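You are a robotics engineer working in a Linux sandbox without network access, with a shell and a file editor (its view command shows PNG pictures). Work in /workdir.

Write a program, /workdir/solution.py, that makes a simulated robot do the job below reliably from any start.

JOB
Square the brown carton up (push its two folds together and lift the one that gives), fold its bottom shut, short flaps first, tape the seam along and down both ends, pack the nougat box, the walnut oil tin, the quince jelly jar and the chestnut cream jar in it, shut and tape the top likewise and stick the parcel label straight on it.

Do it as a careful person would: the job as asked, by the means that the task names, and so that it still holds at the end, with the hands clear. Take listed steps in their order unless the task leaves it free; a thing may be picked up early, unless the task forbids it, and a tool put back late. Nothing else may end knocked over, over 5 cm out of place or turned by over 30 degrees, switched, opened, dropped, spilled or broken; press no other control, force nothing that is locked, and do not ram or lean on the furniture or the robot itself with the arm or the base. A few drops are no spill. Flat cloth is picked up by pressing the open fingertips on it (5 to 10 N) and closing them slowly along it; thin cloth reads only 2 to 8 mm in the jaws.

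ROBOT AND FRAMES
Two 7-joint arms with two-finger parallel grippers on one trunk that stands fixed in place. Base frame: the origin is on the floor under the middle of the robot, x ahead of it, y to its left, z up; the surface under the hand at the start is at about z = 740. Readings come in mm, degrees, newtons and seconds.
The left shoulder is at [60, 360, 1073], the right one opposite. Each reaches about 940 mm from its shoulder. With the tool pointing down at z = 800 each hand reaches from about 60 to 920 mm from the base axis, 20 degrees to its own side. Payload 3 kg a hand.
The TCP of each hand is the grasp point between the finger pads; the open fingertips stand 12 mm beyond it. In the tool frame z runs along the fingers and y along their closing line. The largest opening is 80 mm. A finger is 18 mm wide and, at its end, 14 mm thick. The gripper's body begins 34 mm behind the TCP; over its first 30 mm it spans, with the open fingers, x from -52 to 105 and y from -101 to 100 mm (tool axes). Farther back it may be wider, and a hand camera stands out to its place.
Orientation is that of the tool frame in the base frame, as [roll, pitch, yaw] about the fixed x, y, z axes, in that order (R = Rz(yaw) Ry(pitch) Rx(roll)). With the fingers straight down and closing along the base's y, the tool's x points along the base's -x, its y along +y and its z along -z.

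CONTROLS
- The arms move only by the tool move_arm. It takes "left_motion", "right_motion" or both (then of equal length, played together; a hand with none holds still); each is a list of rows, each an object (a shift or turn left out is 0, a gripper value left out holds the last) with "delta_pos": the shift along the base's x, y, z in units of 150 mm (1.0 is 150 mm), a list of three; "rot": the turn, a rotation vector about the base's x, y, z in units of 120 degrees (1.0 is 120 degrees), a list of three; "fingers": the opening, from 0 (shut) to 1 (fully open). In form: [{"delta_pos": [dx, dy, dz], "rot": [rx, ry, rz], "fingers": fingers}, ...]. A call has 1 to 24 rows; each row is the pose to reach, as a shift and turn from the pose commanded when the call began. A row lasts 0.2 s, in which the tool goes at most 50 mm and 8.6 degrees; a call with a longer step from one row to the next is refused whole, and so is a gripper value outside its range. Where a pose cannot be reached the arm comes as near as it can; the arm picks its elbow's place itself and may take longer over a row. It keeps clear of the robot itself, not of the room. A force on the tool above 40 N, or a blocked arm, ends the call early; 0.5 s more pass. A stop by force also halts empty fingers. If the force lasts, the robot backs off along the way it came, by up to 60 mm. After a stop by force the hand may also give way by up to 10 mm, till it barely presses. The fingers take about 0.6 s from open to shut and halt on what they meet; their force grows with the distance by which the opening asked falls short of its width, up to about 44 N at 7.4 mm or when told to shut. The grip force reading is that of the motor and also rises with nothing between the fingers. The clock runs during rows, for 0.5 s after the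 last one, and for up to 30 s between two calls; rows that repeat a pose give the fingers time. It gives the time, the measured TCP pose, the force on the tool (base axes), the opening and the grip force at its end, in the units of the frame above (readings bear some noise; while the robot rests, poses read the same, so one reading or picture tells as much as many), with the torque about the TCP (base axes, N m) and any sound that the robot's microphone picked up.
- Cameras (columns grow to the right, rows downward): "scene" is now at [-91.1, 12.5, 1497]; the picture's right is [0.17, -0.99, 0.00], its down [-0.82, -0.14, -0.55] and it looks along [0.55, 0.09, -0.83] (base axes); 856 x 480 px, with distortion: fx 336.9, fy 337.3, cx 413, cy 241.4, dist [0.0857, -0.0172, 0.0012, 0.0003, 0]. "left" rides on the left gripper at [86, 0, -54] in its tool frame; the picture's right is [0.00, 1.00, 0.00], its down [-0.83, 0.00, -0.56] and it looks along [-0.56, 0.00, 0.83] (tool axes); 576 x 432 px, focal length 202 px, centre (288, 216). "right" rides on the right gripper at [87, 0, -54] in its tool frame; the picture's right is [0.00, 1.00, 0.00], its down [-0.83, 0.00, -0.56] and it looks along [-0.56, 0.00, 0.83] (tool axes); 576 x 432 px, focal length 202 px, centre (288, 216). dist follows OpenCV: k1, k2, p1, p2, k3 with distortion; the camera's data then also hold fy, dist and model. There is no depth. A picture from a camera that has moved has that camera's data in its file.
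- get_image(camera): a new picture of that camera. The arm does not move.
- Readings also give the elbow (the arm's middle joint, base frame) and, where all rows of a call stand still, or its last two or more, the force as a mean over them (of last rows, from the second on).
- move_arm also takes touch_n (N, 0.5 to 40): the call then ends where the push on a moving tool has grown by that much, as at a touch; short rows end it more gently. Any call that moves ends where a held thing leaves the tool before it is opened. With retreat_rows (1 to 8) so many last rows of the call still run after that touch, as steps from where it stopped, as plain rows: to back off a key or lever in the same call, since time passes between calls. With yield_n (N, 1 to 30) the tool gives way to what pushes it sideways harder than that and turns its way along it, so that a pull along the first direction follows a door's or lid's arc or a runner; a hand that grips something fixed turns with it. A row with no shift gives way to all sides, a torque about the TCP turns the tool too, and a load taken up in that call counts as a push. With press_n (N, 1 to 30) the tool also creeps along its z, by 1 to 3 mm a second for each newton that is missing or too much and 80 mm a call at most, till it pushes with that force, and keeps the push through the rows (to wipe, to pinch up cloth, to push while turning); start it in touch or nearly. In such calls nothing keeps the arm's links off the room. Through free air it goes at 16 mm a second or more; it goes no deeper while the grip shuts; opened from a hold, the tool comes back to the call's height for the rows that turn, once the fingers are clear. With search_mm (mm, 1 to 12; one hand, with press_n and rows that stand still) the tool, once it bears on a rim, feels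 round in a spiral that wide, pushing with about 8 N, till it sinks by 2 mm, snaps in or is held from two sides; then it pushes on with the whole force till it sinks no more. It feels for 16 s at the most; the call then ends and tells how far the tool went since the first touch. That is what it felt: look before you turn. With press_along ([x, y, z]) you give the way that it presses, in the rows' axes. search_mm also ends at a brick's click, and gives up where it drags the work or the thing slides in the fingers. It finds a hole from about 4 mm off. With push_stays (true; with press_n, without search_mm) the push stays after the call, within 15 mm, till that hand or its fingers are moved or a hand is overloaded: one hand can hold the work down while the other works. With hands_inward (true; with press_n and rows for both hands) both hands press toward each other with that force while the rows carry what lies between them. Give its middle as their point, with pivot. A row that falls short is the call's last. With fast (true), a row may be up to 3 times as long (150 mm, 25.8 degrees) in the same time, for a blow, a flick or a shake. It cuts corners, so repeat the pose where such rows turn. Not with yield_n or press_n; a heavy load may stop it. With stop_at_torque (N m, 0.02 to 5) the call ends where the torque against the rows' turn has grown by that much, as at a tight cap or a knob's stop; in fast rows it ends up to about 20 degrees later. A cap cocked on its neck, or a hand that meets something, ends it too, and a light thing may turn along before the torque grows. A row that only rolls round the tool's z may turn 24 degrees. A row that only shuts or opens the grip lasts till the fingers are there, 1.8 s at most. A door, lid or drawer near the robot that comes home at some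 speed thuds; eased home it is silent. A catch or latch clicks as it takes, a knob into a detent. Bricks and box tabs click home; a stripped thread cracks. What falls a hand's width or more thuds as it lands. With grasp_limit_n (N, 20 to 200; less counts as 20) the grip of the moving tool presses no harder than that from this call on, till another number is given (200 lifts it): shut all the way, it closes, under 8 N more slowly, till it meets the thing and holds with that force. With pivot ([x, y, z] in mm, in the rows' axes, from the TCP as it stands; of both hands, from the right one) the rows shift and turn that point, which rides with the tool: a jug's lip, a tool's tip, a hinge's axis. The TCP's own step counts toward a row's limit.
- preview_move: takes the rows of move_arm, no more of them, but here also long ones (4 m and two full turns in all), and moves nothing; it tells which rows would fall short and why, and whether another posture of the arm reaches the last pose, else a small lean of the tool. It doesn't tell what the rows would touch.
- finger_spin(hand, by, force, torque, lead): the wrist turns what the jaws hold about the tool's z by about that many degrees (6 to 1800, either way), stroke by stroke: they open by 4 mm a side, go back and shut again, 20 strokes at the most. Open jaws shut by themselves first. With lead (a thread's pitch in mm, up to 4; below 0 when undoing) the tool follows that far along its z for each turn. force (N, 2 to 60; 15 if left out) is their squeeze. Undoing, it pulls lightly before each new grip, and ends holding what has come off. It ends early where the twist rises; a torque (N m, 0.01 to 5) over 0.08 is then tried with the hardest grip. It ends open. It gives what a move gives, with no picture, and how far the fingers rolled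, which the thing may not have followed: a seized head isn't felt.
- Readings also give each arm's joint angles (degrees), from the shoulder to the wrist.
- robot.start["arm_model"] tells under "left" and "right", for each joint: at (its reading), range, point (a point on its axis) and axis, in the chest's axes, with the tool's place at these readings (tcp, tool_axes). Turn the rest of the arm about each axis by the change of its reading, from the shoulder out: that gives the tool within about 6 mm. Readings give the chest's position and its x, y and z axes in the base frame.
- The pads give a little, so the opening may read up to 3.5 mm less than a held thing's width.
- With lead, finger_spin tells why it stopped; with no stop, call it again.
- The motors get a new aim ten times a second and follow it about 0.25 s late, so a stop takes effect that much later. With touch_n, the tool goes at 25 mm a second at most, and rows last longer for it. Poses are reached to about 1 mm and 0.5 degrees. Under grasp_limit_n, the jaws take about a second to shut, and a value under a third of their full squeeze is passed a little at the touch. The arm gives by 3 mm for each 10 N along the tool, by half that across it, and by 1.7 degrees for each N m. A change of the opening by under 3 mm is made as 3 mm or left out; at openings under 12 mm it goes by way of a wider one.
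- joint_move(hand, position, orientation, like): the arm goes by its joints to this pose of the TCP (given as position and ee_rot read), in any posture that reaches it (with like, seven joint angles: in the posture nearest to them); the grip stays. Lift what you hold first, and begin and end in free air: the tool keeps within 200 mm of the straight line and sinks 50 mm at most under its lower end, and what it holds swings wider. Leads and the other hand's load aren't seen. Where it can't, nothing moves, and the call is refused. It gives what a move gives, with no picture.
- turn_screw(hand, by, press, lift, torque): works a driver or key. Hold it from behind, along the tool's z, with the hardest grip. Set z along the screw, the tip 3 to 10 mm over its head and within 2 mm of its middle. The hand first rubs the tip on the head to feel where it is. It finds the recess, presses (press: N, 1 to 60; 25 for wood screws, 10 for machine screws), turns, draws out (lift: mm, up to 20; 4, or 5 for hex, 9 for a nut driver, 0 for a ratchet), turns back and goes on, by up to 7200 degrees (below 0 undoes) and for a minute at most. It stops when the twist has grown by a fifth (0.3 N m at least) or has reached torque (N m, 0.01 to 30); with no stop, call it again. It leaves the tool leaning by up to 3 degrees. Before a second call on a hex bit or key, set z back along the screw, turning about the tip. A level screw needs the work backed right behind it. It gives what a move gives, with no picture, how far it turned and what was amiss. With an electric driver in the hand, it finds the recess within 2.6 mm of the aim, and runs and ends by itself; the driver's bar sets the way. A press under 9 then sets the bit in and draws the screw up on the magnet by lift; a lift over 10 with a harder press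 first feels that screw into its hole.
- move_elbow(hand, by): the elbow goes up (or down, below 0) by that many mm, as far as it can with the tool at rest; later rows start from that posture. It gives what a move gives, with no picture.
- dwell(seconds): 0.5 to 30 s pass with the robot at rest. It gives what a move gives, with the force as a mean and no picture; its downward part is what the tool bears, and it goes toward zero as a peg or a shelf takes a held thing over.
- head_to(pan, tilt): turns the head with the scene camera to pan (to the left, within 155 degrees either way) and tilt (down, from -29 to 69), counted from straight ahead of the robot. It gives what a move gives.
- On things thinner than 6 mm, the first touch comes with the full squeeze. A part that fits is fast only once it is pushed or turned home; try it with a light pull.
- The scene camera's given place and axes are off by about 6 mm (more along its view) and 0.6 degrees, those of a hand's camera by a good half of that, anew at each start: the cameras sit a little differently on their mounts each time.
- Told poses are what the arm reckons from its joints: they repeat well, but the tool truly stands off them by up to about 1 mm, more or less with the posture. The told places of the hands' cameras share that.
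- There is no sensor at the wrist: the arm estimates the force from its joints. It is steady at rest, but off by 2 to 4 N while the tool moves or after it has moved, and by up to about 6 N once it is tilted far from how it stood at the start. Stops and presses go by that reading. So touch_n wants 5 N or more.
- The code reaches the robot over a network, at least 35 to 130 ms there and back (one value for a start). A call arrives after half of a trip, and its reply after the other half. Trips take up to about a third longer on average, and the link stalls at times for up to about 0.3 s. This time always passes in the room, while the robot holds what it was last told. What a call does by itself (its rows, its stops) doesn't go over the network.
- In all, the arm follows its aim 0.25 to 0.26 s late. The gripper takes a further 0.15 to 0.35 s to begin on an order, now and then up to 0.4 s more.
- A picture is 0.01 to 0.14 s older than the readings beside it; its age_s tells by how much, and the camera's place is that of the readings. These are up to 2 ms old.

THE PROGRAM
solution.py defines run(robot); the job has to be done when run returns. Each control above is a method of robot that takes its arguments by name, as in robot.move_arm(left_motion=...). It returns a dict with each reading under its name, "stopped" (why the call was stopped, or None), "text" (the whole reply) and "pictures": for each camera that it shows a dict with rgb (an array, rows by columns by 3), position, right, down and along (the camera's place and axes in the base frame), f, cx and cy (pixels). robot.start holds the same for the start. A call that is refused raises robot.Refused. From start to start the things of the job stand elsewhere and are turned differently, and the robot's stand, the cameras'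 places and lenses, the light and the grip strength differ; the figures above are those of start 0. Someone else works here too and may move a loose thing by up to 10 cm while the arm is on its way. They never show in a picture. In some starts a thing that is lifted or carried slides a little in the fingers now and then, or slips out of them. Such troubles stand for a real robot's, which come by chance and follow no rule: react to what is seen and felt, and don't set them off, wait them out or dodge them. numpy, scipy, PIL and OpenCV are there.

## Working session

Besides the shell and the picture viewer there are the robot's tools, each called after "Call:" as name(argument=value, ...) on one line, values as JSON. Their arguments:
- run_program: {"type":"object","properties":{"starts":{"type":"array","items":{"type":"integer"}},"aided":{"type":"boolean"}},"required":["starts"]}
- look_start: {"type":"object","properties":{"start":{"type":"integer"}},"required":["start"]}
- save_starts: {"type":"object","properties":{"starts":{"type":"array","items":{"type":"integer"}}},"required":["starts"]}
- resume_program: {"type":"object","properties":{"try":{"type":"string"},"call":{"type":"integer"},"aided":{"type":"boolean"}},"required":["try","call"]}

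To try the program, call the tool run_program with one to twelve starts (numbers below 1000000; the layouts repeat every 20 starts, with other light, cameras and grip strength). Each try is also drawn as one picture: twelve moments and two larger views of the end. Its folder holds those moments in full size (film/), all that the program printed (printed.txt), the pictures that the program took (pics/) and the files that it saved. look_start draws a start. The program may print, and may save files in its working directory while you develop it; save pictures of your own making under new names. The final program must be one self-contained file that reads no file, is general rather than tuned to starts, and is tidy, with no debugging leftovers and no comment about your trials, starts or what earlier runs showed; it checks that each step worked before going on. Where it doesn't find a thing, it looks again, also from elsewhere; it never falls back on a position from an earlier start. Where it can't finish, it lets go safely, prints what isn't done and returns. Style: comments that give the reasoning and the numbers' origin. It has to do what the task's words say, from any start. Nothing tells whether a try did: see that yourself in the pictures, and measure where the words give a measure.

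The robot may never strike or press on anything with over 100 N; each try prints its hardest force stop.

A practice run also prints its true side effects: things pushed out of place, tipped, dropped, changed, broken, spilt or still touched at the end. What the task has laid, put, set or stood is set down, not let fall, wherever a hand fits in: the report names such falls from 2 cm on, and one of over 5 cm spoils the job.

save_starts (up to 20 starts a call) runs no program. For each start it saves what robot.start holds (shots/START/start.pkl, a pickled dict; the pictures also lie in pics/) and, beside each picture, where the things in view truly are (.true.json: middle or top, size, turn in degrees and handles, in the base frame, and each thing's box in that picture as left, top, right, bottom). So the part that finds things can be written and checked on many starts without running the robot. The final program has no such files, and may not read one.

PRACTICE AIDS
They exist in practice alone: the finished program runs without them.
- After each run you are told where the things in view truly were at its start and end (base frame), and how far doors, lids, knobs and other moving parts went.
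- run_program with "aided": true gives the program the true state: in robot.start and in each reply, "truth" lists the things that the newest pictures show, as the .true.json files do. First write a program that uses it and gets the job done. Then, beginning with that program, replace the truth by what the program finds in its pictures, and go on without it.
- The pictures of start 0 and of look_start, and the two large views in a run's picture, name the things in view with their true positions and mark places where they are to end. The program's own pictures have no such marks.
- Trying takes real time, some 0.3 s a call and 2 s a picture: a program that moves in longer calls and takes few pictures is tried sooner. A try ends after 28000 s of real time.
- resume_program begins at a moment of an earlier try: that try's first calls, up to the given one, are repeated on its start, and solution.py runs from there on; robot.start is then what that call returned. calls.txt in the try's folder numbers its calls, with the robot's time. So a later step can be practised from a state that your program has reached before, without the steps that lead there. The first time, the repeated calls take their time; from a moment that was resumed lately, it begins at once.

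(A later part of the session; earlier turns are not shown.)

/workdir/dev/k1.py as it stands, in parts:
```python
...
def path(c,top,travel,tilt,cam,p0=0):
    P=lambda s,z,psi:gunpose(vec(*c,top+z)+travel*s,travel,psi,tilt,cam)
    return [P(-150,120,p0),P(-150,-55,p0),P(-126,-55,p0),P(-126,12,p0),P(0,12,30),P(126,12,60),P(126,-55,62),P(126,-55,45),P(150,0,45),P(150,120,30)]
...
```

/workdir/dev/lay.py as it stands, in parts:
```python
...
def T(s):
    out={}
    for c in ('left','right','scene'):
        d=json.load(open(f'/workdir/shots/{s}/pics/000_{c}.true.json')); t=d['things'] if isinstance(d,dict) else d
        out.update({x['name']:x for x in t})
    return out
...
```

```bash
cd /workdir/dev && for f in p6 h5 h6 h8 p1 p2 p3 p7; do echo "#### $f"; cat $f.py; done
```

```text
#### p6
def tp(b,tag):
    T=truth(b.reply); f=T.get('brown carton'); l=T.get('parcel label'); fd=T.get('label feeder')
    note(tag,'#%d'%b.robot.n,flaps(b).split('/')[1],f and (f['centre'],f['yaw']),l and (l['centre'],l['yaw'],l['tilt'],l['size'],l['foot_top_z']),'L',b.force('left').round(),'R',b.force('right').round(),[k for k in b.reply['text'].split('\n') if 'hear' in k])
def where(b):
    T=truth(b.robot.get_image(camera='scene')); KNOWN.update(T); f=T['brown carton']; u=turn(Z,f['yaw'])@X
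    c=vec(*f['centre'])-np.cross(Z,u)*76.8; c[2]=792.3; return c,(u if u[1]<0 else -u)
def park(b,hand): b.prepare(**{hand:[(vec(450,300 if hand=='left' else -600,CLEAR),leaning(-X))]})
def feel(b,hand,pose,d,newtons,back=4,most=7):
    b.move(**{hand:shifted(pose,-d*back)},step=5); f0=b.force(hand); fs=[]
    for k in np.arange(-back+1.5,most,1.5):
        b.move(**{hand:shifted(pose,d*k)}); f=-(b.force(hand)-f0)@d; fs.append('%.1f'%f+'r'*('rip' in b.reply['text']))
        if f>=newtons: break
    note('  feel',k,*fs); return d*k
def shift(b,c,n,half,to,by,top):
    ways={}
    for hand,s in (('left',1),('right',-1)):
        R=leaning(n*s,n*s,10); p=c+s*n*half; p[2]=top-32
        p0=place(p,R,(-9,0,12)); w=[shifted(p0,n*s*20+Z*80),shifted(p0,n*s*20),shifted(p0,-n*s*1.5)]
        for k in range(1,7):
            Q=turn(Z,by*k/6); w.append((c+(to-c)*k/6+Q@(w[2][0]-c),Q@R))
        w+=[shifted(w[-1],Q@n*s*15),shifted(w[-1],Q@n*s*15+Z*80)]; ways[hand]=w
    b.prepare(fingers=80,**ways)
    for i,j,step in ((0,1,45),(1,2,20),(2,3,4),(3,9,10),(9,11,20)):
        b.move(step=step,swing=4,**{h:w[i:j] for h,w in ways.items()})
def run(robot):
    try: main(boot(robot))
    except Exception: note(traceback.format_exc()[-400:])
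def main(b):
    c,u=where(b); shift(b,c,-u,113.5,vec(520,-210,c[2]),30,847); b.rise('left','right'); park(b,'left'); park(b,'right'); c,u=where(b); v=np.cross(Z,u); note(c,u*100)
    g=vec(*KNOWN['red tape gun']['centre']) if 'red tape gun' in KNOWN else vec(575,-715,769); G=turn(Z,10)
    pick=(g+G@GRIP,G@TG)
    RL=leaning(u,-u,25); top=c-u*80+Z*54.5
    def hold(a,h,roll):
        Q=turn(u,roll)@RL
        return place(top+v*(75-76*sind(a)+3.5*cosd(a)+3)+Z*(76*cosd(a)+h-4),Q,(-9,40*np.sign(Q[:,1]@v),12))
    flat=place(top,RL,(-9,0,12))
    way=[hold(28,25,14),hold(28,-12,14),hold(46,-8,14),shifted(flat,Z*25),flat]
    note(way[0][1][:,1])
    b.prepare(fingers=80,left=[shifted(way[0],-u*100+Z*50)]+way); b.move(left=way[0])
    for p in way[1:]: b.move(left=p,step=5,swing=3); tp(b,'hold')
    feel(b,'left',flat,-Z,12,0,9); tp(b,'held'); b.picture('scene')
    b.prepare(fingers=60,right=[pick]); b.move(right=shifted(pick,Z*40)); b.move(right=pick,step=10)
    note(b.grip('right',0)); b.move(right=shifted(pick,Z*30),step=8); b.move(right=at_height(pick,1000),step=20); b.rise('right')
    P=lambda s,z,psi=-35:gunpose(c+Z*(54.5+z)-u*s,-u,psi)
    way=[P(-170,80),P(-150,-60),P(-126,-60),P(-126,12),P(-110,12,-15),P(30,12,-15),P(30,120,-15)]
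    b.prepare(right=way); b.move(right=way[0]); b.S.update(c=c,u=u); gl(b,'over'); check(b,'ready')
    p,R=b.pose('right'); G=R@TG.T; g=truth(b.reply)['red tape gun']; w0,w1=[(G.T@(vec(*x)-p)+GRIP)[2] for x in(g['centre'],g['handles'][0])]; off=w0+(w0-w1)*141.5/93; note('off',off)
    P=lambda s,z,psi=-35:gunpose(c+Z*(54.5+z)-u*s+v*off,-u,psi)
    b.move(right=P(-150,-60),step=20); d=feel(b,'right',P(-125.5,-60),-u,5,6,10); gl(b,'touch')
    for z in (-40,-20,-4): b.move(right=shifted(P(-125.5,z),d-u),step=4); gl(b,'z%d'%z)
    b.move(right=[P(-132,-2),P(-130,20),P(-108,20,-15)],step=6); gl(b,'corner'); d=feel(b,'right',P(-108,12,-15),-Z,6,6,8)
    for x in (-70,-20,25): b.move(right=shifted(P(x,12,-15),d),step=5); gl(b,'x%d'%x)
    b.move(right=P(15,130,-15),step=15); gl(b,'up'); b.move(right=P(-300,130))
    b.move(left=shifted(b.aim['left'],Z*25),step=8); tp(b,'off'); park(b,'left'); b.picture('scene')
    b.prepare(right=[pick]); b.move(right=shifted(pick,Z*40)); b.move(right=shifted(pick,Z*1),step=4); gl(b,'down'); b.grip('right',60); b.rise('right'); check(b,'strip')
    R=leaning(u,u,10); lk=(c+u*200+Z*130,R); b.prepare(right=[lk]); b.move(right=lk); b.picture('right'); park(b,'right')
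    R=frame(X*cosd(35)-Z*sind(35),-Y); pin=place(vec(548+16,110,815),R)
    way=[shifted(pin,-X*50+Z*10),pin,shifted(pin,-X*90+Z*40)]
    b.prepare(fingers=40,left=way); b.move(left=way[0]); b.picture('left'); b.move(left=pin,step=8); tp(b,'at'); check(b,'atlabel'); note(b.grip('left',0)); tp(b,'pinched'); b.picture('left')
    for k in (10,30,60,90): b.move(left=shifted(pin,-X*k+Z*k*.4),step=5); tp(b,'pull%d'%k)
    b.picture('left'); b.picture('scene'); check(b,'label')
#### h5
def pose_now(b):
    T=truth(b.robot.get_image(camera='scene')); f=T['brown carton']; u=turn(Z,f['yaw'])@X
    return vec(*f['centre'])+np.cross(Z,u)*76.8*(1 if f['centre'][2]>830 else -1),u
def spin(b,c,u,to,top):
    v=np.cross(Z,u)
    n=max((u,-u,v,-v),key=lambda d:-d[0]); long_=abs(n@v)>.7
    t=np.cross(n,Z); half,arm=(78.5,85) if long_ else (113.5,55)
    ways={}
    for hand,s,lean in (('left',1,25),('right',-1,10)):
        R=leaning(n*s,n*s,lean); p=c+s*(n*half+t*arm); p[2]=top-25
        p0=place(p,R,(-9,0,12)); w=[shifted(p0,n*s*20+Z*70),shifted(p0,n*s*20),p0]
        for k in range(1,7):
            Q=turn(Z,-15*k); w.append((c+(to-c)*k/6+Q@(p0[0]-c),Q@R))
        w+=[shifted(w[-1],Q@n*s*15),shifted(w[-1],Q@n*s*15+Z*70)]; ways[hand]=w
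    b.prepare(fingers=0,**ways)
    for i,j,step in ((0,1,45),(1,2,20),(2,3,5),(3,6,12),(6,9,12),(9,11,20)):
        b.move(step=step,**{h:w[i:j] for h,w in ways.items()}); tr(b,'spin%d'%j)
def run(robot):
    b=boot(robot)
    to=vec(515,-247,866)
    for k in range(2):
        b.rise('left','right'); c,u=pose_now(b); note(c,u); spin(b,c,u,to,920.5)
    b.rise('left','right'); c,u=pose_now(b); note(c,u); check(b,'spun')
#### h6
def quarter(b,c,u,h0,h1,contact,K=5,g=48):
    """rolls the top away from the robot; contact: offset from the walls' centre at the start"""
    def S(a,k,lift):
        Q=turn(u,-a); mid=vec(*c[:2],740+h0*cosd(a)+h1*sind(a)+lift); o={}
        for hand,s in (('left',-1),('right',1)):
            out=u*s; R=Q@turn(u,45 if s<0 else 30)@leaning(-X,out,g); o[hand]=place(mid+Q@contact+out*(113.5-k),R,tip(R,80,-out))
        return o
    steps=[S(0,-20,0),S(0,-3,0),S(0,K,0),S(0,K,5)]+[S(a,K,5) for a in range(10,91,10)]+[S(90,K,0),S(90,-20,0)]
    W=lambda i,j:{h:[s[h] for s in steps[i:j]] for h in HANDS}
    b.prepare(fingers=80,**W(0,99))
    for i,j,step in ((0,1,45),(1,2,8),(2,3,2),(3,4,3),(4,7,12),(7,10,12),(10,13,12),(13,14,3),(14,15,6)):
        b.move(step=step,swing=5,**W(i,j)); tr(b,'q%d'%j)
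    b.rise('left','right')
def run(robot):
    b=boot(robot)
    c,u=vec(508,-247,866),turn(Z,-91)@X
    quarter(b,c,u,126,78.5,vec(0,0,0)); check(b,'lying'); b.picture('scene')
    quarter(b,c,u,78.5,54.5,-X*25+Z*20); check(b,'upright'); b.picture('scene')
#### h8
def tp(b,tag):
    T=truth(b.reply); f=T.get('brown carton'); note(tag,flaps(b).split('/')[1],f and (f['centre'],f['yaw'],f['tilt']),'L',b.force('left').round(),'R',b.force('right').round(),[k for k in b.reply['text'].split('\n') if 'hear' in k])
def run(robot):
    b=boot(robot)
    c,u=vec(508.5,-247,740),turn(Z,-91)@X; v=np.cross(Z,u)
    RL=leaning(-v,-u,0); hold=(c-u*111.7+Z*(177-12),leaning(-v,-v,20))
    def arc(s,a,r=58):
        R=leaning(u,u,15); n=v*s
        return place(c+u*50+n*(75+r*sind(a))+Z*(105+r*cosd(a)),R,tip(R,0,n-Z))
    way=lambda s:[shifted(arc(s,-10),Z*50)]+[arc(s,a) for a in range(-10,101,10)]
    b.prepare(left=[hold],right=way(1)+way(-1)[:1]+way(-1)) if 0 else None
    b.prepare(right=[(vec(500,-500,CLEAR),leaning(u))])
    b.prepare(fingers=30,left=[hold]); b.move(left=shifted(hold,Z*40)); b.move(left=hold,step=10); b.grip('left',0); b.move(left=shifted(hold,-Z*4),step=2); tp(b,'held')
    b.prepare(fingers=0,right=[shifted(way(1)[0],u*200)]+way(1)+way(-1)[:1]+way(-1))
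    for s in (1,-1):
        w=way(s); b.move(right=at_height(w[0],1000)); b.move(right=w[0]); b.move(right=w[1],step=15)
        for i in (2,5,8,11): b.move(right=w[i:i+3],step=8); tp(b,'a%d'%min(100,i*10))
        b.move(right=[w[8],w[5],w[2],w[0]],step=15); tp(b,'rest')
    b.move(right=shifted(w[0],u*200+Z*100)); b.move(left=hold,step=2); b.grip('left',30); b.rise('left','right'); tp(b,'end'); check(b,'splayed'); b.picture('scene')
#### p1
def tp(b,tag,name=None):
    T=truth(b.reply); f=T.get('brown carton'); g=T.get(name)
    note(tag,'#%d'%b.robot.n,flaps(b).split('/')[1],f and (f['centre'],f['yaw'],f['tilt']),g and (g['centre'],g['yaw'],g['tilt']),'L',b.force('left').round(),'R',b.force('right').round(),[k for k in b.reply['text'].split('\n') if 'hear' in k])
def where(b):
    T=truth(b.robot.get_image(camera='scene')); KNOWN.update(T); f=T['brown carton']; u=turn(Z,f['yaw'])@X
    c=vec(*f['centre'])-np.cross(Z,u)*76.8; c[2]=740; return c,u
def run(robot):
    b=boot(robot)
    c,u=vec(506.5,-246.5,740),turn(Z,-91)@X; v=np.cross(Z,u)
    R=leaning(u,u,35); p=place(c+u*113.5+Z*30,R,(-9,0,12))
    way=[shifted(p,u*25+Z*50),shifted(p,u*10),shifted(p,-u*75),shifted(p,-u*40+Z*40),shifted(p,u*40+Z*150)]
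    b.prepare(left=[(vec(450,200,CLEAR),leaning(-X))])
    b.prepare(fingers=80,right=[shifted(way[0],u*60+Z*100)]+way); b.move(right=[shifted(way[0],u*60+Z*100)]+way[:2]); b.move(right=way[2],step=12); b.move(right=way[3:]); 
    b.prepare(right=[(vec(450,-600,CLEAR),leaning(-X))])
    c,u=where(b); note(c,u); u=-u; v=np.cross(Z,u); b.S.update(c=c,u=u); check(b,'pushed')
    def pack(name,g,along,w,top,depth,lam,off,slot,cam,floor,drop):
        R=leaning(along,-along,lam); pick=(vec(*g[:2],top-depth+12)+along*off,R)
        Rp=leaning(cam,-cam,lam); put=(slot+cam*off+Z*(floor-740+pick[0][2]-740+drop),Rp)
        b.prepare(fingers=w+22,left=[shifted(pick,Z*50),pick]); b.move(left=shifted(pick,Z*50)); b.move(left=pick,step=10); tp(b,'at',name)
        note('w',b.grip('left',0,grasp_limit_n=20)); b.move(left=shifted(pick,Z*70),step=15); tp(b,'lift',name)
        b.prepare(left=[shifted(put,Z*150),put]); b.move(left=shifted(put,Z*150)); tp(b,'over',name)
        for z in (60,30,15,5,0): b.move(left=shifted(put,Z*z),step=10); tp(b,'z%d'%z,name)
        b.picture('scene')
        b.grip('left',w+14); tp(b,'open',name); b.move(left=shifted(put,Z*150),step=15); tp(b,'out',name); b.picture('left'); check(b,name.split()[0])
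    pack('nougat box',(549,222),turn(Z,-14)@X,45,774,14,12,22,c-v*28,v,744,4)
    pack('walnut oil tin',(487,105),turn(Z,-118)@X,36,807,30,15,0,c+v*45,v,744,3)
    pack('quince jelly jar',(373,29),-X,52,802,14,0,0,c-u*56,u,748,8)
    pack('chestnut cream jar',(436,193),-X,52,802,14,0,0,c+u*56,-u,748,8)
    b.rise('left'); b.picture('scene')
#### p2
def tp(b,tag,name=None):
    T=truth(b.reply); f=T.get('brown carton'); g=T.get(name)
    note(tag,'#%d'%b.robot.n,flaps(b).split('/')[1],f and (f['centre'],f['yaw'],f['tilt']),g and (g['centre'],g['yaw'],g['tilt']),'L',b.force('left').round(),[k for k in b.reply['text'].split('\n') if 'hear' in k])
def run(robot):
    b=boot(robot)
    c,u=b.S['c'],b.S['u']; v=np.cross(Z,u)
    lk=look(vec(300,170,850),vec(400,80,775),up=-Z)
    lk=look(vec(300,150,860),vec(400,80,775),up=Z)
    try:
        b.prepare(fingers=80,left=[lk]); b.move(left=lk); b.picture('left')
    except Exception as e: note(e)
    def pack(name,g,along,w,top,depth,lam,off,slot,cam,floor,drop,force):
        R=leaning(along,-along,lam); pick=(vec(*g[:2],top-depth+12)+along*off,R)
        Rp=leaning(cam,-cam,lam); put=(slot+cam*off+Z*(floor-740+pick[0][2]-740+drop),Rp)
        b.prepare(fingers=w+22,left=[shifted(pick,Z*50),pick]); b.move(left=shifted(pick,Z*50)); b.picture('left'); b.move(left=pick,step=10); tp(b,'at',name)
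        note('w',b.grip('left',0,grasp_limit_n=force)); b.move(left=shifted(pick,Z*70),step=15); tp(b,'lift',name)
        b.prepare(left=[shifted(put,Z*150),put]); b.move(left=shifted(put,Z*150)); tp(b,'over',name)
        for z in (30,15,8,4,0): b.move(left=shifted(put,Z*z),step=10); tp(b,'z%d'%z,name)
        b.grip('left',w+14); tp(b,'open',name); b.move(left=shifted(put,Z*150),step=15); tp(b,'out',name); b.picture('left'); check(b,name.split()[0])
    pack('chestnut cream jar',(436,193),X,52,802,14,0,0,c+u*56,-u,748,6,200)
    pack('walnut oil tin',(412,92),turn(Z,-118+180)@X,36,807,32,15,0,c+v*45,v,744,3,30)
    pack('quince jelly jar',(373,29),Y,52,802,14,0,0,c-u*56,u,748,6,200)
    b.rise('left'); b.picture('scene')
#### p3
def tp(b,tag):
    T=truth(b.reply); f=T.get('brown carton')
    note(tag,'#%d'%b.robot.n,flaps(b).split('/')[1],f and (f['centre'],f['yaw'],f['tilt']),'L',b.force('left').round(),'R',b.force('right').round(),[k for k in b.reply['text'].split('\n') if 'hear' in k])
def where(b):
    T=truth(b.robot.get_image(camera='scene')); KNOWN.update(T); f=T['brown carton']; u=turn(Z,f['yaw'])@X
    c=vec(*f['centre'])-np.cross(Z,u)*76.8; c[2]=794; return c,-u
def park(b,hand): b.prepare(**{hand:[(vec(450,300 if hand=='left' else -600,CLEAR),leaning(-X))]})
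def run(robot):
    b=boot(robot); park(b,'left')
    c,u=where(b); v=np.cross(Z,u)
    hold=(c-u*111.7+Z*(123-12),leaning(-v,-v,20)); R=leaning(u,u,15)
    def at(s,h,z): return place(c+u*50+v*s*(75+h)+Z*(51+z),R,tip(R,0,-v*s-Z))
    way=lambda s:[at(s,75,110),at(s,75,35),at(s,40,42),at(s,3,55)]+[at(s,3-58*sind(a),58*cosd(a)) for a in (15,30,45)]+[at(s,10,60),at(s,30,110)]
    b.prepare(fingers=30,left=[hold]); b.move(left=shifted(hold,Z*40)); b.move(left=hold,step=10); b.grip('left',0); b.move(left=shifted(hold,-Z*4),step=2); tp(b,'held')
    b.prepare(fingers=0,right=[shifted(way(1)[0],u*200)]+way(1)+way(-1))
    for s in (1,-1):
        w=way(s); b.move(right=[at_height(b.aim['right'],1000),at_height(w[0],1000),w[0]]); b.move(right=w[1],step=15)
        for i in (2,3,6): b.move(right=w[(i if i<6 else 4):i+1],step=8); tp(b,'a%d'%i)
        b.move(right=w[7:],step=15); tp(b,'rest')
    b.move(right=shifted(w[-1],u*200+Z*100)); b.move(left=hold,step=2); b.grip('left',30); park(b,'left'); tp(b,'end'); check(b,'unsplayed')
    c,u=where(b); v=np.cross(Z,u)
    K=lambda a:np.interp(a,[0,15,30],[1.5,1.5,0])
    def play(hand,way,tag):
        b.move(**{hand:at_height(way[0],1000)}); b.move(**{hand:way[0]}); b.move(**{hand:way[1]},step=3); tp(b,'touch')
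        b.move(**{hand:way[2:10]},step=4); tp(b,tag);  b.move(**{hand:way[10:]},step=4); tp(b,tag)
    R=leaning(-v,v,20)
    short=lambda s:[place(edge(c+u*110*s+Z*47,u*s,a,k)-u*s*3+v*10,R,(-9,0,12)) for a,k in [(0,-15)]+[(a,K(a)) for a in range(0,106,5)]]
    b.prepare(fingers=0,right=short(1)+short(-1))
    for s in (1,-1): w=short(s); play('right',w,'short'); b.move(right=w[:9:-1]+[at_height(w[10],1000)],step=12)
    hold=place(c+v*15+Z*50.5,R,(-9,0,12))
    b.move(right=shifted(hold,Z*75),fingers=80); tp(b,'over'); b.move(right=hold,step=5); tp(b,'held')
    out=unit(-u-v); RL=leaning(out,out,30)
    way=[place(edge(c-u*75-v*75+Z*51,-v,a,k)-v*np.interp(a,[30,90],[0,22]),RL,(-9,0,12)) for a,k in [(0,-15)]+[(a,K(a)) for a in range(0,91,5)]]
    far=shifted(way[0],-u*200+Z*40)
    b.prepare(fingers=0,left=[far]+way); b.move(left=far); play('left',way,'front')
    b.rise('right'); b.move(left=way[:6:-1],step=8); b.move(left=[way[0],far]); tp(b,'L off'); park(b,'left')
    R=leaning(-v,v,12)
    way=[place(edge(c+u*20+v*75+Z*51,v,a,k)+v*np.interp(a,[0,30,90],[0,3,14]),R) for a,k in [(0,-15)]+[(a,K(a)) for a in range(0,89,4)]]
    b.move(right=at_height(way[0],CLEAR),fingers=0); play('right',way,'back'); b.move(right=way[:8:-1],step=8); b.rise('right'); tp(b,'off'); check(b,'four'); b.picture('scene')
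#### p7
def tp(b,tag):
    T=truth(b.reply); f=T.get('brown carton'); l=T.get('parcel label'); fd=T.get('label feeder')
    note(tag,'#%d'%b.robot.n,flaps(b).split('/')[1],f and (f['centre'],f['yaw']),l and (l['centre'],l['yaw'],l['tilt'],l['size'],l['foot_top_z']),'L',b.force('left').round(),'R',b.force('right').round(),[k for k in b.reply['text'].split('\n') if 'hear' in k])
def where(b):
    T=truth(b.robot.get_image(camera='scene')); KNOWN.update(T); f=T['brown carton']; u=turn(Z,f['yaw'])@X
    c=vec(*f['centre'])-np.cross(Z,u)*76.8; c[2]=792.3; return c,(u if u[1]<0 else -u)
def park(b,hand): b.park(hand)
def feel(b,hand,pose,d,newtons,back=4,most=7):
    b.move(**{hand:shifted(pose,-d*back)},step=5); f0=b.force(hand); fs=[]
    for k in np.arange(-back+1.5,most,1.5):
        b.move(**{hand:shifted(pose,d*k)}); f=-(b.force(hand)-f0)@d; fs.append('%.1f'%f+'r'*('rip' in b.reply['text']))
        if f>=newtons: break
    note('  feel',k,*fs); return d*k
def shift(b,c,n,half,to,by,top):
    ways={}
    for hand,s in (('left',1),('right',-1)):
        R=leaning(n*s,n*s,10); p=c+s*n*half; p[2]=top-32
        p0=place(p,R,(-9,0,12)); w=[shifted(p0,n*s*20+Z*80),shifted(p0,n*s*20),shifted(p0,-n*s*1.5)]
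        for k in range(1,7):
            Q=turn(Z,by*k/6); w.append((c+(to-c)*k/6+Q@(w[2][0]-c),Q@R))
        w+=[shifted(w[-1],Q@n*s*15),shifted(w[-1],Q@n*s*15+Z*80)]; ways[hand]=w
    b.prepare(fingers=80,**ways)
    for i,j,step in ((0,1,45),(1,2,20),(2,3,4),(3,9,10),(9,11,20)):
        b.move(step=step,swing=4,**{h:w[i:j] for h,w in ways.items()})
def run(robot):
    try: main(boot(robot))
    except Exception: note(traceback.format_exc()[-400:])
def main(b):
    c,u=where(b); v=np.cross(Z,u); top=c+Z*54.5-v*37
    R0=b.aim['left'][1]; p=48
    R=frame(u*cosd(p)-Z*sind(p),-v)
    note(R0[:,1],R[:,1])
    L=lambda s,h:place(top+u*s+Z*h,R)
    way=[L(-5,120),L(-5,66),L(-5,58),L(-5,52),L(-9,46),L(-13,40)]
    b.prepare(loaded=True,left=way+[L(-60,45)]); b.move(left=way[0]); tp(b,'over'); b.picture('left')
    for w in way[1:]: b.move(left=w,step=4); tp(b,'down')
    b.picture('left')
    RR=leaning(-u,u,35); RR=leaning(u,u,25)
    Pp=lambda s,h,dv=0:place(top+u*s+Z*h+v*dv,RR,(9,0,12))
    b.prepare(fingers=14,right=[Pp(150,100),Pp(46,0)]); b.move(right=[Pp(150,100),Pp(46,20)]); feel(b,'right',Pp(46,0),-Z,8,4,8); tp(b,'pressed'); b.picture('left'); check(b,'pressed')
    b.grip('left',16); tp(b,'open'); b.picture('left')
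    for s,h in ((-25,40),(-40,40),(-60,45),(-120,80)): b.move(left=L(s,h),step=4); tp(b,'back')
    b.picture('left'); park(b,'left')
    for s in (20,0,-20,-40): b.move(right=Pp(s,-3),step=4); tp(b,'stroke')
    b.move(right=Pp(-40,50),step=8); tp(b,'off'); park(b,'right'); b.picture('scene')
```

```bash
cd /workdir/dev && for f in vt sv lay k2 dry m; do echo "#### $f"; cat $f.py; done; cat /tmp/t1.py
```

```text
#### vt
"""offline vision bench"""
import sys,time,warnings; sys.path.insert(0,'/workdir/dev'); warnings.filterwarnings('ignore')
from sv import *
for f in ('a_motion','b_sight'): exec(compile(open(f'/workdir/src/{f}.py').read(),f,'exec'))
np.set_printoptions(precision=1,suppress=True,linewidth=170)
def views(s):
    d=survey(s); V=[]; ref={}
    for m in d['meta']:
        v=View(m['cam'],m['pic']); v.tag=m['tag']
        if m['cam'] not in ref: ref[m['cam']]=v.table_tone()
        v.tones-=np.float32(ref[m['cam']]); V.append(v)
    return V,d['truth']
def overlay(v,shape,k=2,pad=25,mask=None):
    im=np.uint8(np.clip(255*(v.rgb/255)**.8,0,255)) if mask is None else np.uint8(np.dstack([v.mask(mask)*255]*3))
    P=v.project(np.vstack([p for ps in shape.values() for p in ps])); lo=np.clip(P.min(0)-pad,0,[v.rgb.shape[1]-40,v.rgb.shape[0]-40]).astype(int); hi=np.clip(P.max(0)+pad,lo+40,v.rgb.shape[1::-1]).astype(int)
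    im=cv2.resize(im[lo[1]:hi[1],lo[0]:hi[0]],None,fx=k,fy=k,interpolation=cv2.INTER_CUBIC)
    for c,parts in shape.items():
        px=v.project(np.vstack(parts)); M,N,o=v.edges(c,px,parts,3)
        for q,e in zip(M@px,o): cv2.circle(im,tuple(np.int32(np.round(((q-lo+.5)*k-.5)*8))),6,(0,255,0) if abs(e)<1.2 else (255,0,255),-1,cv2.LINE_AA,3)
    return im
#### sv
import pickle,cv2,numpy as np
STARTS=[1,3,5,7,10,12,17,19]
def survey(s):
    d=pickle.load(open(f'/workdir/runs/077_start{s}/survey.pkl','rb'))
    for m in d['meta']: m['pic']['rgb']=cv2.imdecode(m['pic'].pop('png'),1)
    return d
def sheet(ims,cols,name='a',sc=1):
    ims=[cv2.resize(i,None,fx=sc,fy=sc,interpolation=cv2.INTER_AREA if sc<1 else cv2.INTER_NEAREST) for i in ims]
    H=max(i.shape[0] for i in ims);W=max(i.shape[1] for i in ims); M=np.zeros((H*((len(ims)+cols-1)//cols),W*cols,3),np.uint8)
    for k,i in enumerate(ims): M[k//cols*H:k//cols*H+i.shape[0],k%cols*W:k%cols*W+i.shape[1]]=i if i.ndim==3 else i[...,None]
    cv2.imwrite(f'/workdir/v/{name}.jpg',M[...,::-1],[1,93])
#### lay
import json,numpy as np,pickle,sys
sys.path.insert(0,'/workdir/dev')
def T(s):
    out={}
    for c in ('left','right','scene'):
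        d=json.load(open(f'/workdir/shots/{s}/pics/000_{c}.true.json')); t=d['things'] if isinstance(d,dict) else d
        out.update({x['name']:x for x in t})
    return out
if __name__=='__main__':
  for s in range(20):
    t=T(s); f=lambda n:('%4d %4d %4d'%(*t[n]['centre'][:2],t[n]['yaw'])) if n in t else ' '*14
    g=min(t[n]['centre'][1]-(60 if 'feeder' in n else 30) for n in t if any(k in n for k in('jar','tin','nougat','feeder')))
    print('%2d'%s,'C',f('brown carton'),'| gun',f('red tape gun'),'| leaf',f('leaflet'),'| feed',f('label feeder'),'| nou',f('nougat box'),'| gy %d'%g)
#### k2
import pickle,sys
exec(open('src/a_motion.py').read()); exec(open('dev/g0.py').read())
st=pickle.load(open('shots/6/start.pkl','rb')); A=Arm(st,'right'); now=np.radians([st['right_joint angles']])
def ease(way):
    rows=subdivide({'r':way[0]},{'r':way},60,12)['r']; q=A.postures(way[0],now)
    if not len(q): return -99
    return max(-99,A.follow(q,rows,[None]*len(rows))[0].max())
for psi in (-35,):
  for phi in (0,20,40,60):
    print('psi',psi,'phi',phi)
    for cy in (-150,-250,-350):
        o=''
        for cx in (380,460,540,650):
            for top in (849,920):
                t=turn(Z,phi)@Y; P=lambda s,z:gunpose(vec(cx,cy,top+z)+t*s,t,psi)
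                o+='%4d'%ease([P(-150,60),P(-150,-60),P(-126,-60),P(-126,12),P(90,12),P(90,120)])
            o+=' |'
        print(cy,o,flush=True)
#### dry
"""kinematics-only stand-in for the robot: dry.py [start] runs solution.py for reachability"""
import sys,pickle,runpy,os,numpy as np
sys.path.insert(0,'/workdir/src'); sys.path.insert(0,'/workdir/dev')
from a_motion import Arm,HANDS,Rotation
import lay
class Dry:
    class Refused(Exception): pass
    def __init__(s,n):
        s.start=pickle.load(open(f'/workdir/shots/{n}/start.pkl','rb')); s.start['truth']=list(lay.T(n).values())
        s.arm={h:Arm(s.start,h) for h in HANDS}; s.q={h:np.radians([s.start[h+'_joint angles']]) for h in HANDS}
        s.cmd={h:(np.array(s.start[h+'_position']),Rotation.from_euler('xyz',s.start[h+'_ee_rot'],degrees=True).as_matrix()) for h in HANDS}
        s.w={h:80 for h in HANDS}
    def rep(s,text=''):
        r=dict(s.start,text=text,stopped=None)
        for h in HANDS:
            r[h+'_position']=list(s.cmd[h][0]); r[h+'_ee_rot']=list(Rotation.from_matrix(s.cmd[h][1]).as_euler('xyz',degrees=True)); r[h+'_joint angles']=list(np.degrees(s.q[h][0])); r[h+'_gripper_width']=s.w[h]
        return r
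    def move_arm(s,**kw):
        t=''
        for h in HANDS:
            p0,R0=s.cmd[h]
            for row in kw.get(h+'_motion',[]):
                s.cmd[h]=(p0+150*np.array(row.get('delta_pos',[0,0,0])),Rotation.from_rotvec(120*np.array(row.get('rot',[0,0,0.])),degrees=True).as_matrix()@R0)
                s.q[h],miss=s.arm[h].solve(s.q[h],s.cmd[h],4)
                if miss[0]>2: t='%s out of reach %s'%(h,np.degrees(s.q[h][0]).round())
                if 'fingers' in row: s.w[h]=80*row['fingers']
        return s.rep(t)
    def joint_move(s,hand,position,orientation,like):
        s.cmd[hand]=(np.array(position),Rotation.from_euler('xyz',orientation,degrees=True).as_matrix()); s.q[hand]=np.radians([like]); return s.rep()
    def __getattr__(s,k): return lambda **kw:s.rep()
if __name__=='__main__':
    os.makedirs('/tmp/dry',exist_ok=True); os.chdir('/tmp/dry')
    try: runpy.run_path('/workdir/solution.py')['run'](Dry(int(sys.argv[1]) if sys.argv[1:] else 6))
    except Exception as e:
        import traceback; print(''.join(traceback.format_exception(e)[-3:]))
    os.system('grep -e ^plan log.txt')
#### m
#!/usr/bin/env python3
"""montage: m.py out cols scale [r] files"""
import sys,cv2,numpy as np,os
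out,cols,sc=sys.argv[1],int(sys.argv[2]),float(sys.argv[3]); fs=sys.argv[4:]
r=False
if fs[0]=='r': r=True; fs=fs[1:]
ims=[]
for f in fs:
    im=cv2.imread(f)
    if r and 'scene' not in f: im=im[::-1,::-1].copy()
    if 'scene' in f and os.environ.get('CROP'):
        a=[int(v) for v in os.environ['CROP'].split(',')]; im=im[a[1]:a[3],a[0]:a[2]]
    g=float(os.environ.get('GAM',0.8))
    im=(255*(im/255.)**g).astype(np.uint8)
    im=cv2.resize(im,None,fx=sc,fy=sc,interpolation=cv2.INTER_CUBIC if sc>1 else cv2.INTER_AREA)
    cv2.putText(im,os.path.basename(f)[:-4],(5,16),0,.5,(0,255,0),1); ims.append(im)
H=max(i.shape[0] for i in ims);W=max(i.shape[1] for i in ims)
rows=(len(ims)+cols-1)//cols
M=np.zeros((H*rows,W*cols,3),np.uint8)
for k,i in enumerate(ims): M[k//cols*H:k//cols*H+i.shape[0],k%cols*W:k%cols*W+i.shape[1]]=i
cv2.imwrite('/workdir/v/'+out+'.jpg',M,[1,92])
exec(open('/workdir/dev/vt.py').read())
def flat(e=0,si=3,li=3,sl=123,ll=127,skew=2,h=50.5):
    d=vec(cosd(skew),0,sind(skew)); A,B=vec(-110,0,3.5),vec(110,0,3.5); C,D=B+150*d,A+150*d; parts=[]
    for P,Q,long_ in ((A,B,1),(B,C,0),(C,D,1),(D,A,0)):
        t=unit(Q-P); n=np.cross(Y,t); L=np.linalg.norm(Q-P); M=np.array([t,Y,n]); i=li if long_ else si
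        parts+=[P+box((-e,L+e),(-h,h),(0,3.5))@M,P+box((i,L-i),(-(ll if long_ else sl),ll if long_ else sl),(0,3.5))@M]
    return parts
for s in (1,3,7,12,17):
    V,T=views(s); t=T['brown carton']; t0=time.time()
    c,yaw,sc=search(V[:1],{'card':flat()},vec(500,-150,740),(300,300),range(-130,-49,4)); t1=time.time()
    W=[V[0]]+[v for v in V if v.tag.startswith('flat')]; cams=['scene','left','right']
    n,f=adjust(W,lambda n:{'card':put(flat(*n[21:]),n,n[2])},[*c[:2],yaw]+[0]*18+[0,3,3,123,127],[20,20,5]+[6,6,9,.6,.6,.6]+[3.5,3.5,3.5,.35,.35,.35]*2+[3]*5,lambda n,v:n[3+6*cams.index(v.name):][:6],(14,10,6,4,3,3))
    print(s,'coarse',c[:2]-t['centre'][:2],yaw-t['yaw'],round(sc,2),'fine',n[:2]-t['centre'][:2],round(n[2]-t['yaw'],1),round(f,2),'dims',n[21:],'%.1f %.1fs'%(t1-t0,time.time()-t1)); print('    ',n[3:9],n[9:15],n[15:21])
    for v in V: v.error=n[3+6*cams.index(v.name):][:6]
    if s==3: sheet([overlay(v,{'card':put(flat(*n[21:]),n,n[2])},2 if v.name!='scene' else 3) for v in W[:4]],2)
```

View /workdir/start0/pics/000_scene.png

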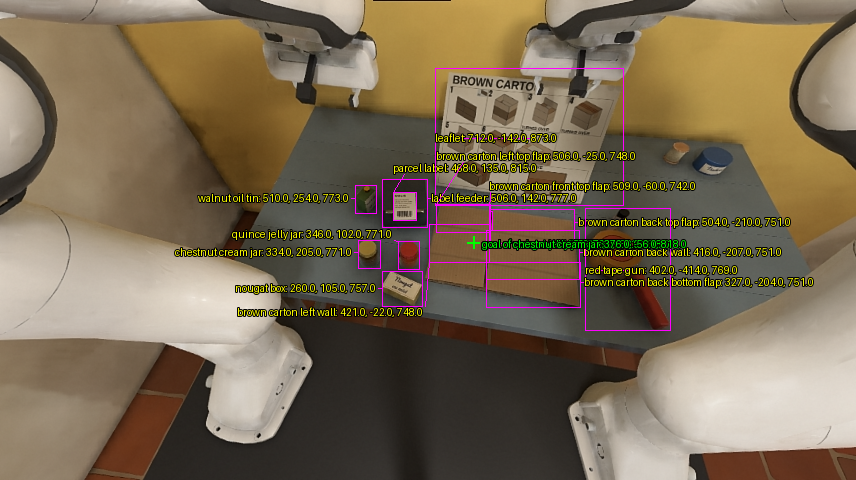

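```bash
cd /workdir && python3 dev/lay.py; python3 - <<'E'
import sys; sys.path.insert(0,'dev')
import lay,json
t=lay.T(0)
for n,x in t.items():
    if 'flap' in n or 'wall' in n: continue
    print(n,{k:v for k,v in x.items() if k not in('name','box')})
E
ls runs | tail -30 | tr '\n' ' '; ls runs/072_start*/ | head -20; tail -30 runs/072_start*/printed.txt
```

```text
 0 C  420  -57  -92 | gun  402 -414   13 | leaf  712 -142  -91 | feed  506  142  -79 | nou  260  105 -107 | gy 72
 1 C  409 -202  -98 | gun  401 -617   13 | leaf  663 -262 -104 | feed  484  137  -78 | nou  369  122   90 | gy -45
 2 C                | gun  475 -437   16 | leaf  814 -179  -87 | feed  601  149  -75 | nou  454  354   41 | gy 89
 3 C  559 -110 -111 | gun                | leaf                | feed  672  131 -115 | nou  510  194  128 | gy 28
 4 C  385  -75  -90 | gun                | leaf  734 -150  -90 | feed  531  160  -90 | nou  411  174  -61 | gy 49
 5 C  389 -236  -78 | gun                | leaf  717 -340  -93 | feed  577   32  -68 | nou  380   33  178 | gy -93
 6 C  485 -125  -90 | gun  514 -526   10 | leaf  834 -200  -90 | feed  631  110  -90 | nou  549  222  -14 | gy -1
 7 C  421 -110  -64 | gun                | leaf  792 -160  -83 | feed  587  139  -82 | nou  330  257  119 | gy 50
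 8 C  558 -106  -74 | gun                | leaf  867 -241  -81 | feed  625  121  -93 | nou  417  208   -9 | gy -18
 9 C  535 -125  -90 | gun                | leaf                | feed  681  110  -90 | nou  557  164  108 | gy 19
10 C                | gun  411 -544   11 | leaf                | feed  573  132 -101 | nou  280  222 -166 | gy -41
11 C  425 -163  -66 | gun                | leaf  791 -169  -87 | feed  576   76  -84 | nou  551  262   19 | gy 16
12 C  356  -67  -91 | gun                | leaf  806   18  -94 | feed  431  171  -95 | nou  301  184   35 | gy 111
13 C  505 -144  -99 | gun                | leaf                | feed  635  194  -77 | nou  505   42  -88 | gy 12
14 C                | gun                | leaf  734 -250  -90 | feed  531   60  -90 | nou  349   55   97 | gy 0
15 C  488 -181  -96 | gun                | leaf                | feed  680   37  -65 | nou  538   51  -99 | gy -29
16 C  385  -75  -90 | gun                | leaf  734 -150  -90 | feed  531  160  -90 | nou  395  267   75 | gy 80
17 C  525  -28  -81 | gun                | leaf  793 -116  -88 | feed                | nou  374  145  -99 | gy 115
18 C  535 -176  -71 | gun                | leaf                | feed  698  105  -90 | nou  608  236 -176 | gy 0
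19 C  682 -180  -85 | gun                | leaf                | feed  774  144  -97 | nou  628  192 -124 | gy -41
brown carton {'centre': [420.0, -57.0, 742.0], 'size': [220.0, 101.0, 4.0], 'yaw': -92.0, 'tilt': 0, 'foot_top_z': [740.0, 743.0]}
nougat box {'centre': [260.0, 105.0, 757.0], 'size': [85.0, 45.0, 34.0], 'yaw': -107.0, 'tilt': 0, 'foot_top_z': [740.0, 774.0]}
brown carton inside {'top': [376.0, -56.0, 818.0], 'size': [208.0, 138.0], 'yaw': -92.0}
walnut oil tin {'centre': [510.0, 254.0, 773.0], 'size': [52.0, 36.0, 67.0], 'yaw': -23.0, 'tilt': 0, 'foot_top_z': [740.0, 807.0]}
quince jelly jar {'centre': [346.0, 102.0, 771.0], 'size': [52.0, 52.0, 62.0], 'yaw': 167.0, 'tilt': 0, 'foot_top_z': [740.0, 802.0]}
chestnut cream jar {'centre': [334.0, 205.0, 771.0], 'size': [52.0, 52.0, 62.0], 'yaw': 157.0, 'tilt': 0, 'foot_top_z': [740.0, 802.0]}
parcel label {'centre': [468.0, 135.0, 815.0], 'size': [60.0, 90.0, 0.0], 'yaw': -79.0, 'tilt': 0, 'foot_top_z': [814.0, 816.0]}
leaflet {'centre': [712.0, -142.0, 873.0], 'size': [420.0, 193.0, 265.0], 'yaw': -91.0, 'tilt': 0, 'foot_top_z': [740.0, 1005.0]}
label feeder {'centre': [506.0, 142.0, 777.0], 'size': [120.0, 118.0, 75.0], 'yaw': -79.0, 'tilt': 0, 'foot_top_z': [740.0, 815.0]}
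red tape gun {'centre': [402.0, -414.0, 769.0], 'size': [307.0, 125.0, 58.0], 'yaw': 13.0, 'tilt': 0, 'foot_top_z': [740.0, 798.0], 'handles': [[315.0, -452.0, 769.0]]}
055_start6 056_start6 057_start6 058_start6 059_start6 060_start6 061_start6 062_start6 063_start6 064_start6 065_start6 066_start6 067_start6 068_start6 069_start6 070_start6 071_start6 072_start6 073_start6 074_start6 075_start6 076_start6 077_start1 077_start10 077_start12 077_start17 077_start19 077_start3 077_start5 077_start7 calls.txt
ck_atlabel.pkl
ck_label.pkl
ck_ready.pkl
ck_strip.pkl
film
film.png
log.txt
pics
printed.txt
solution.py
```

```bash
cd /workdir && python3 - <<'E'
import cv2,numpy as np
ims=[]
for s in range(20):
    im=cv2.imread(f'shots/{s}/pics/000_scene.png')[40:400,170:770]
    im=cv2.resize(im,None,fx=.6,fy=.6,interpolation=cv2.INTER_AREA); cv2.putText(im,str(s),(5,20),0,.7,(0,255,0),2); ims.append(im)
M=np.vstack([np.hstack(ims[r*4:r*4+4]) for r in range(5)])
cv2.imwrite('v/a.jpg',M,[1,90]); print(M.shape)
E
```

```text
(1080, 1440, 3)
```

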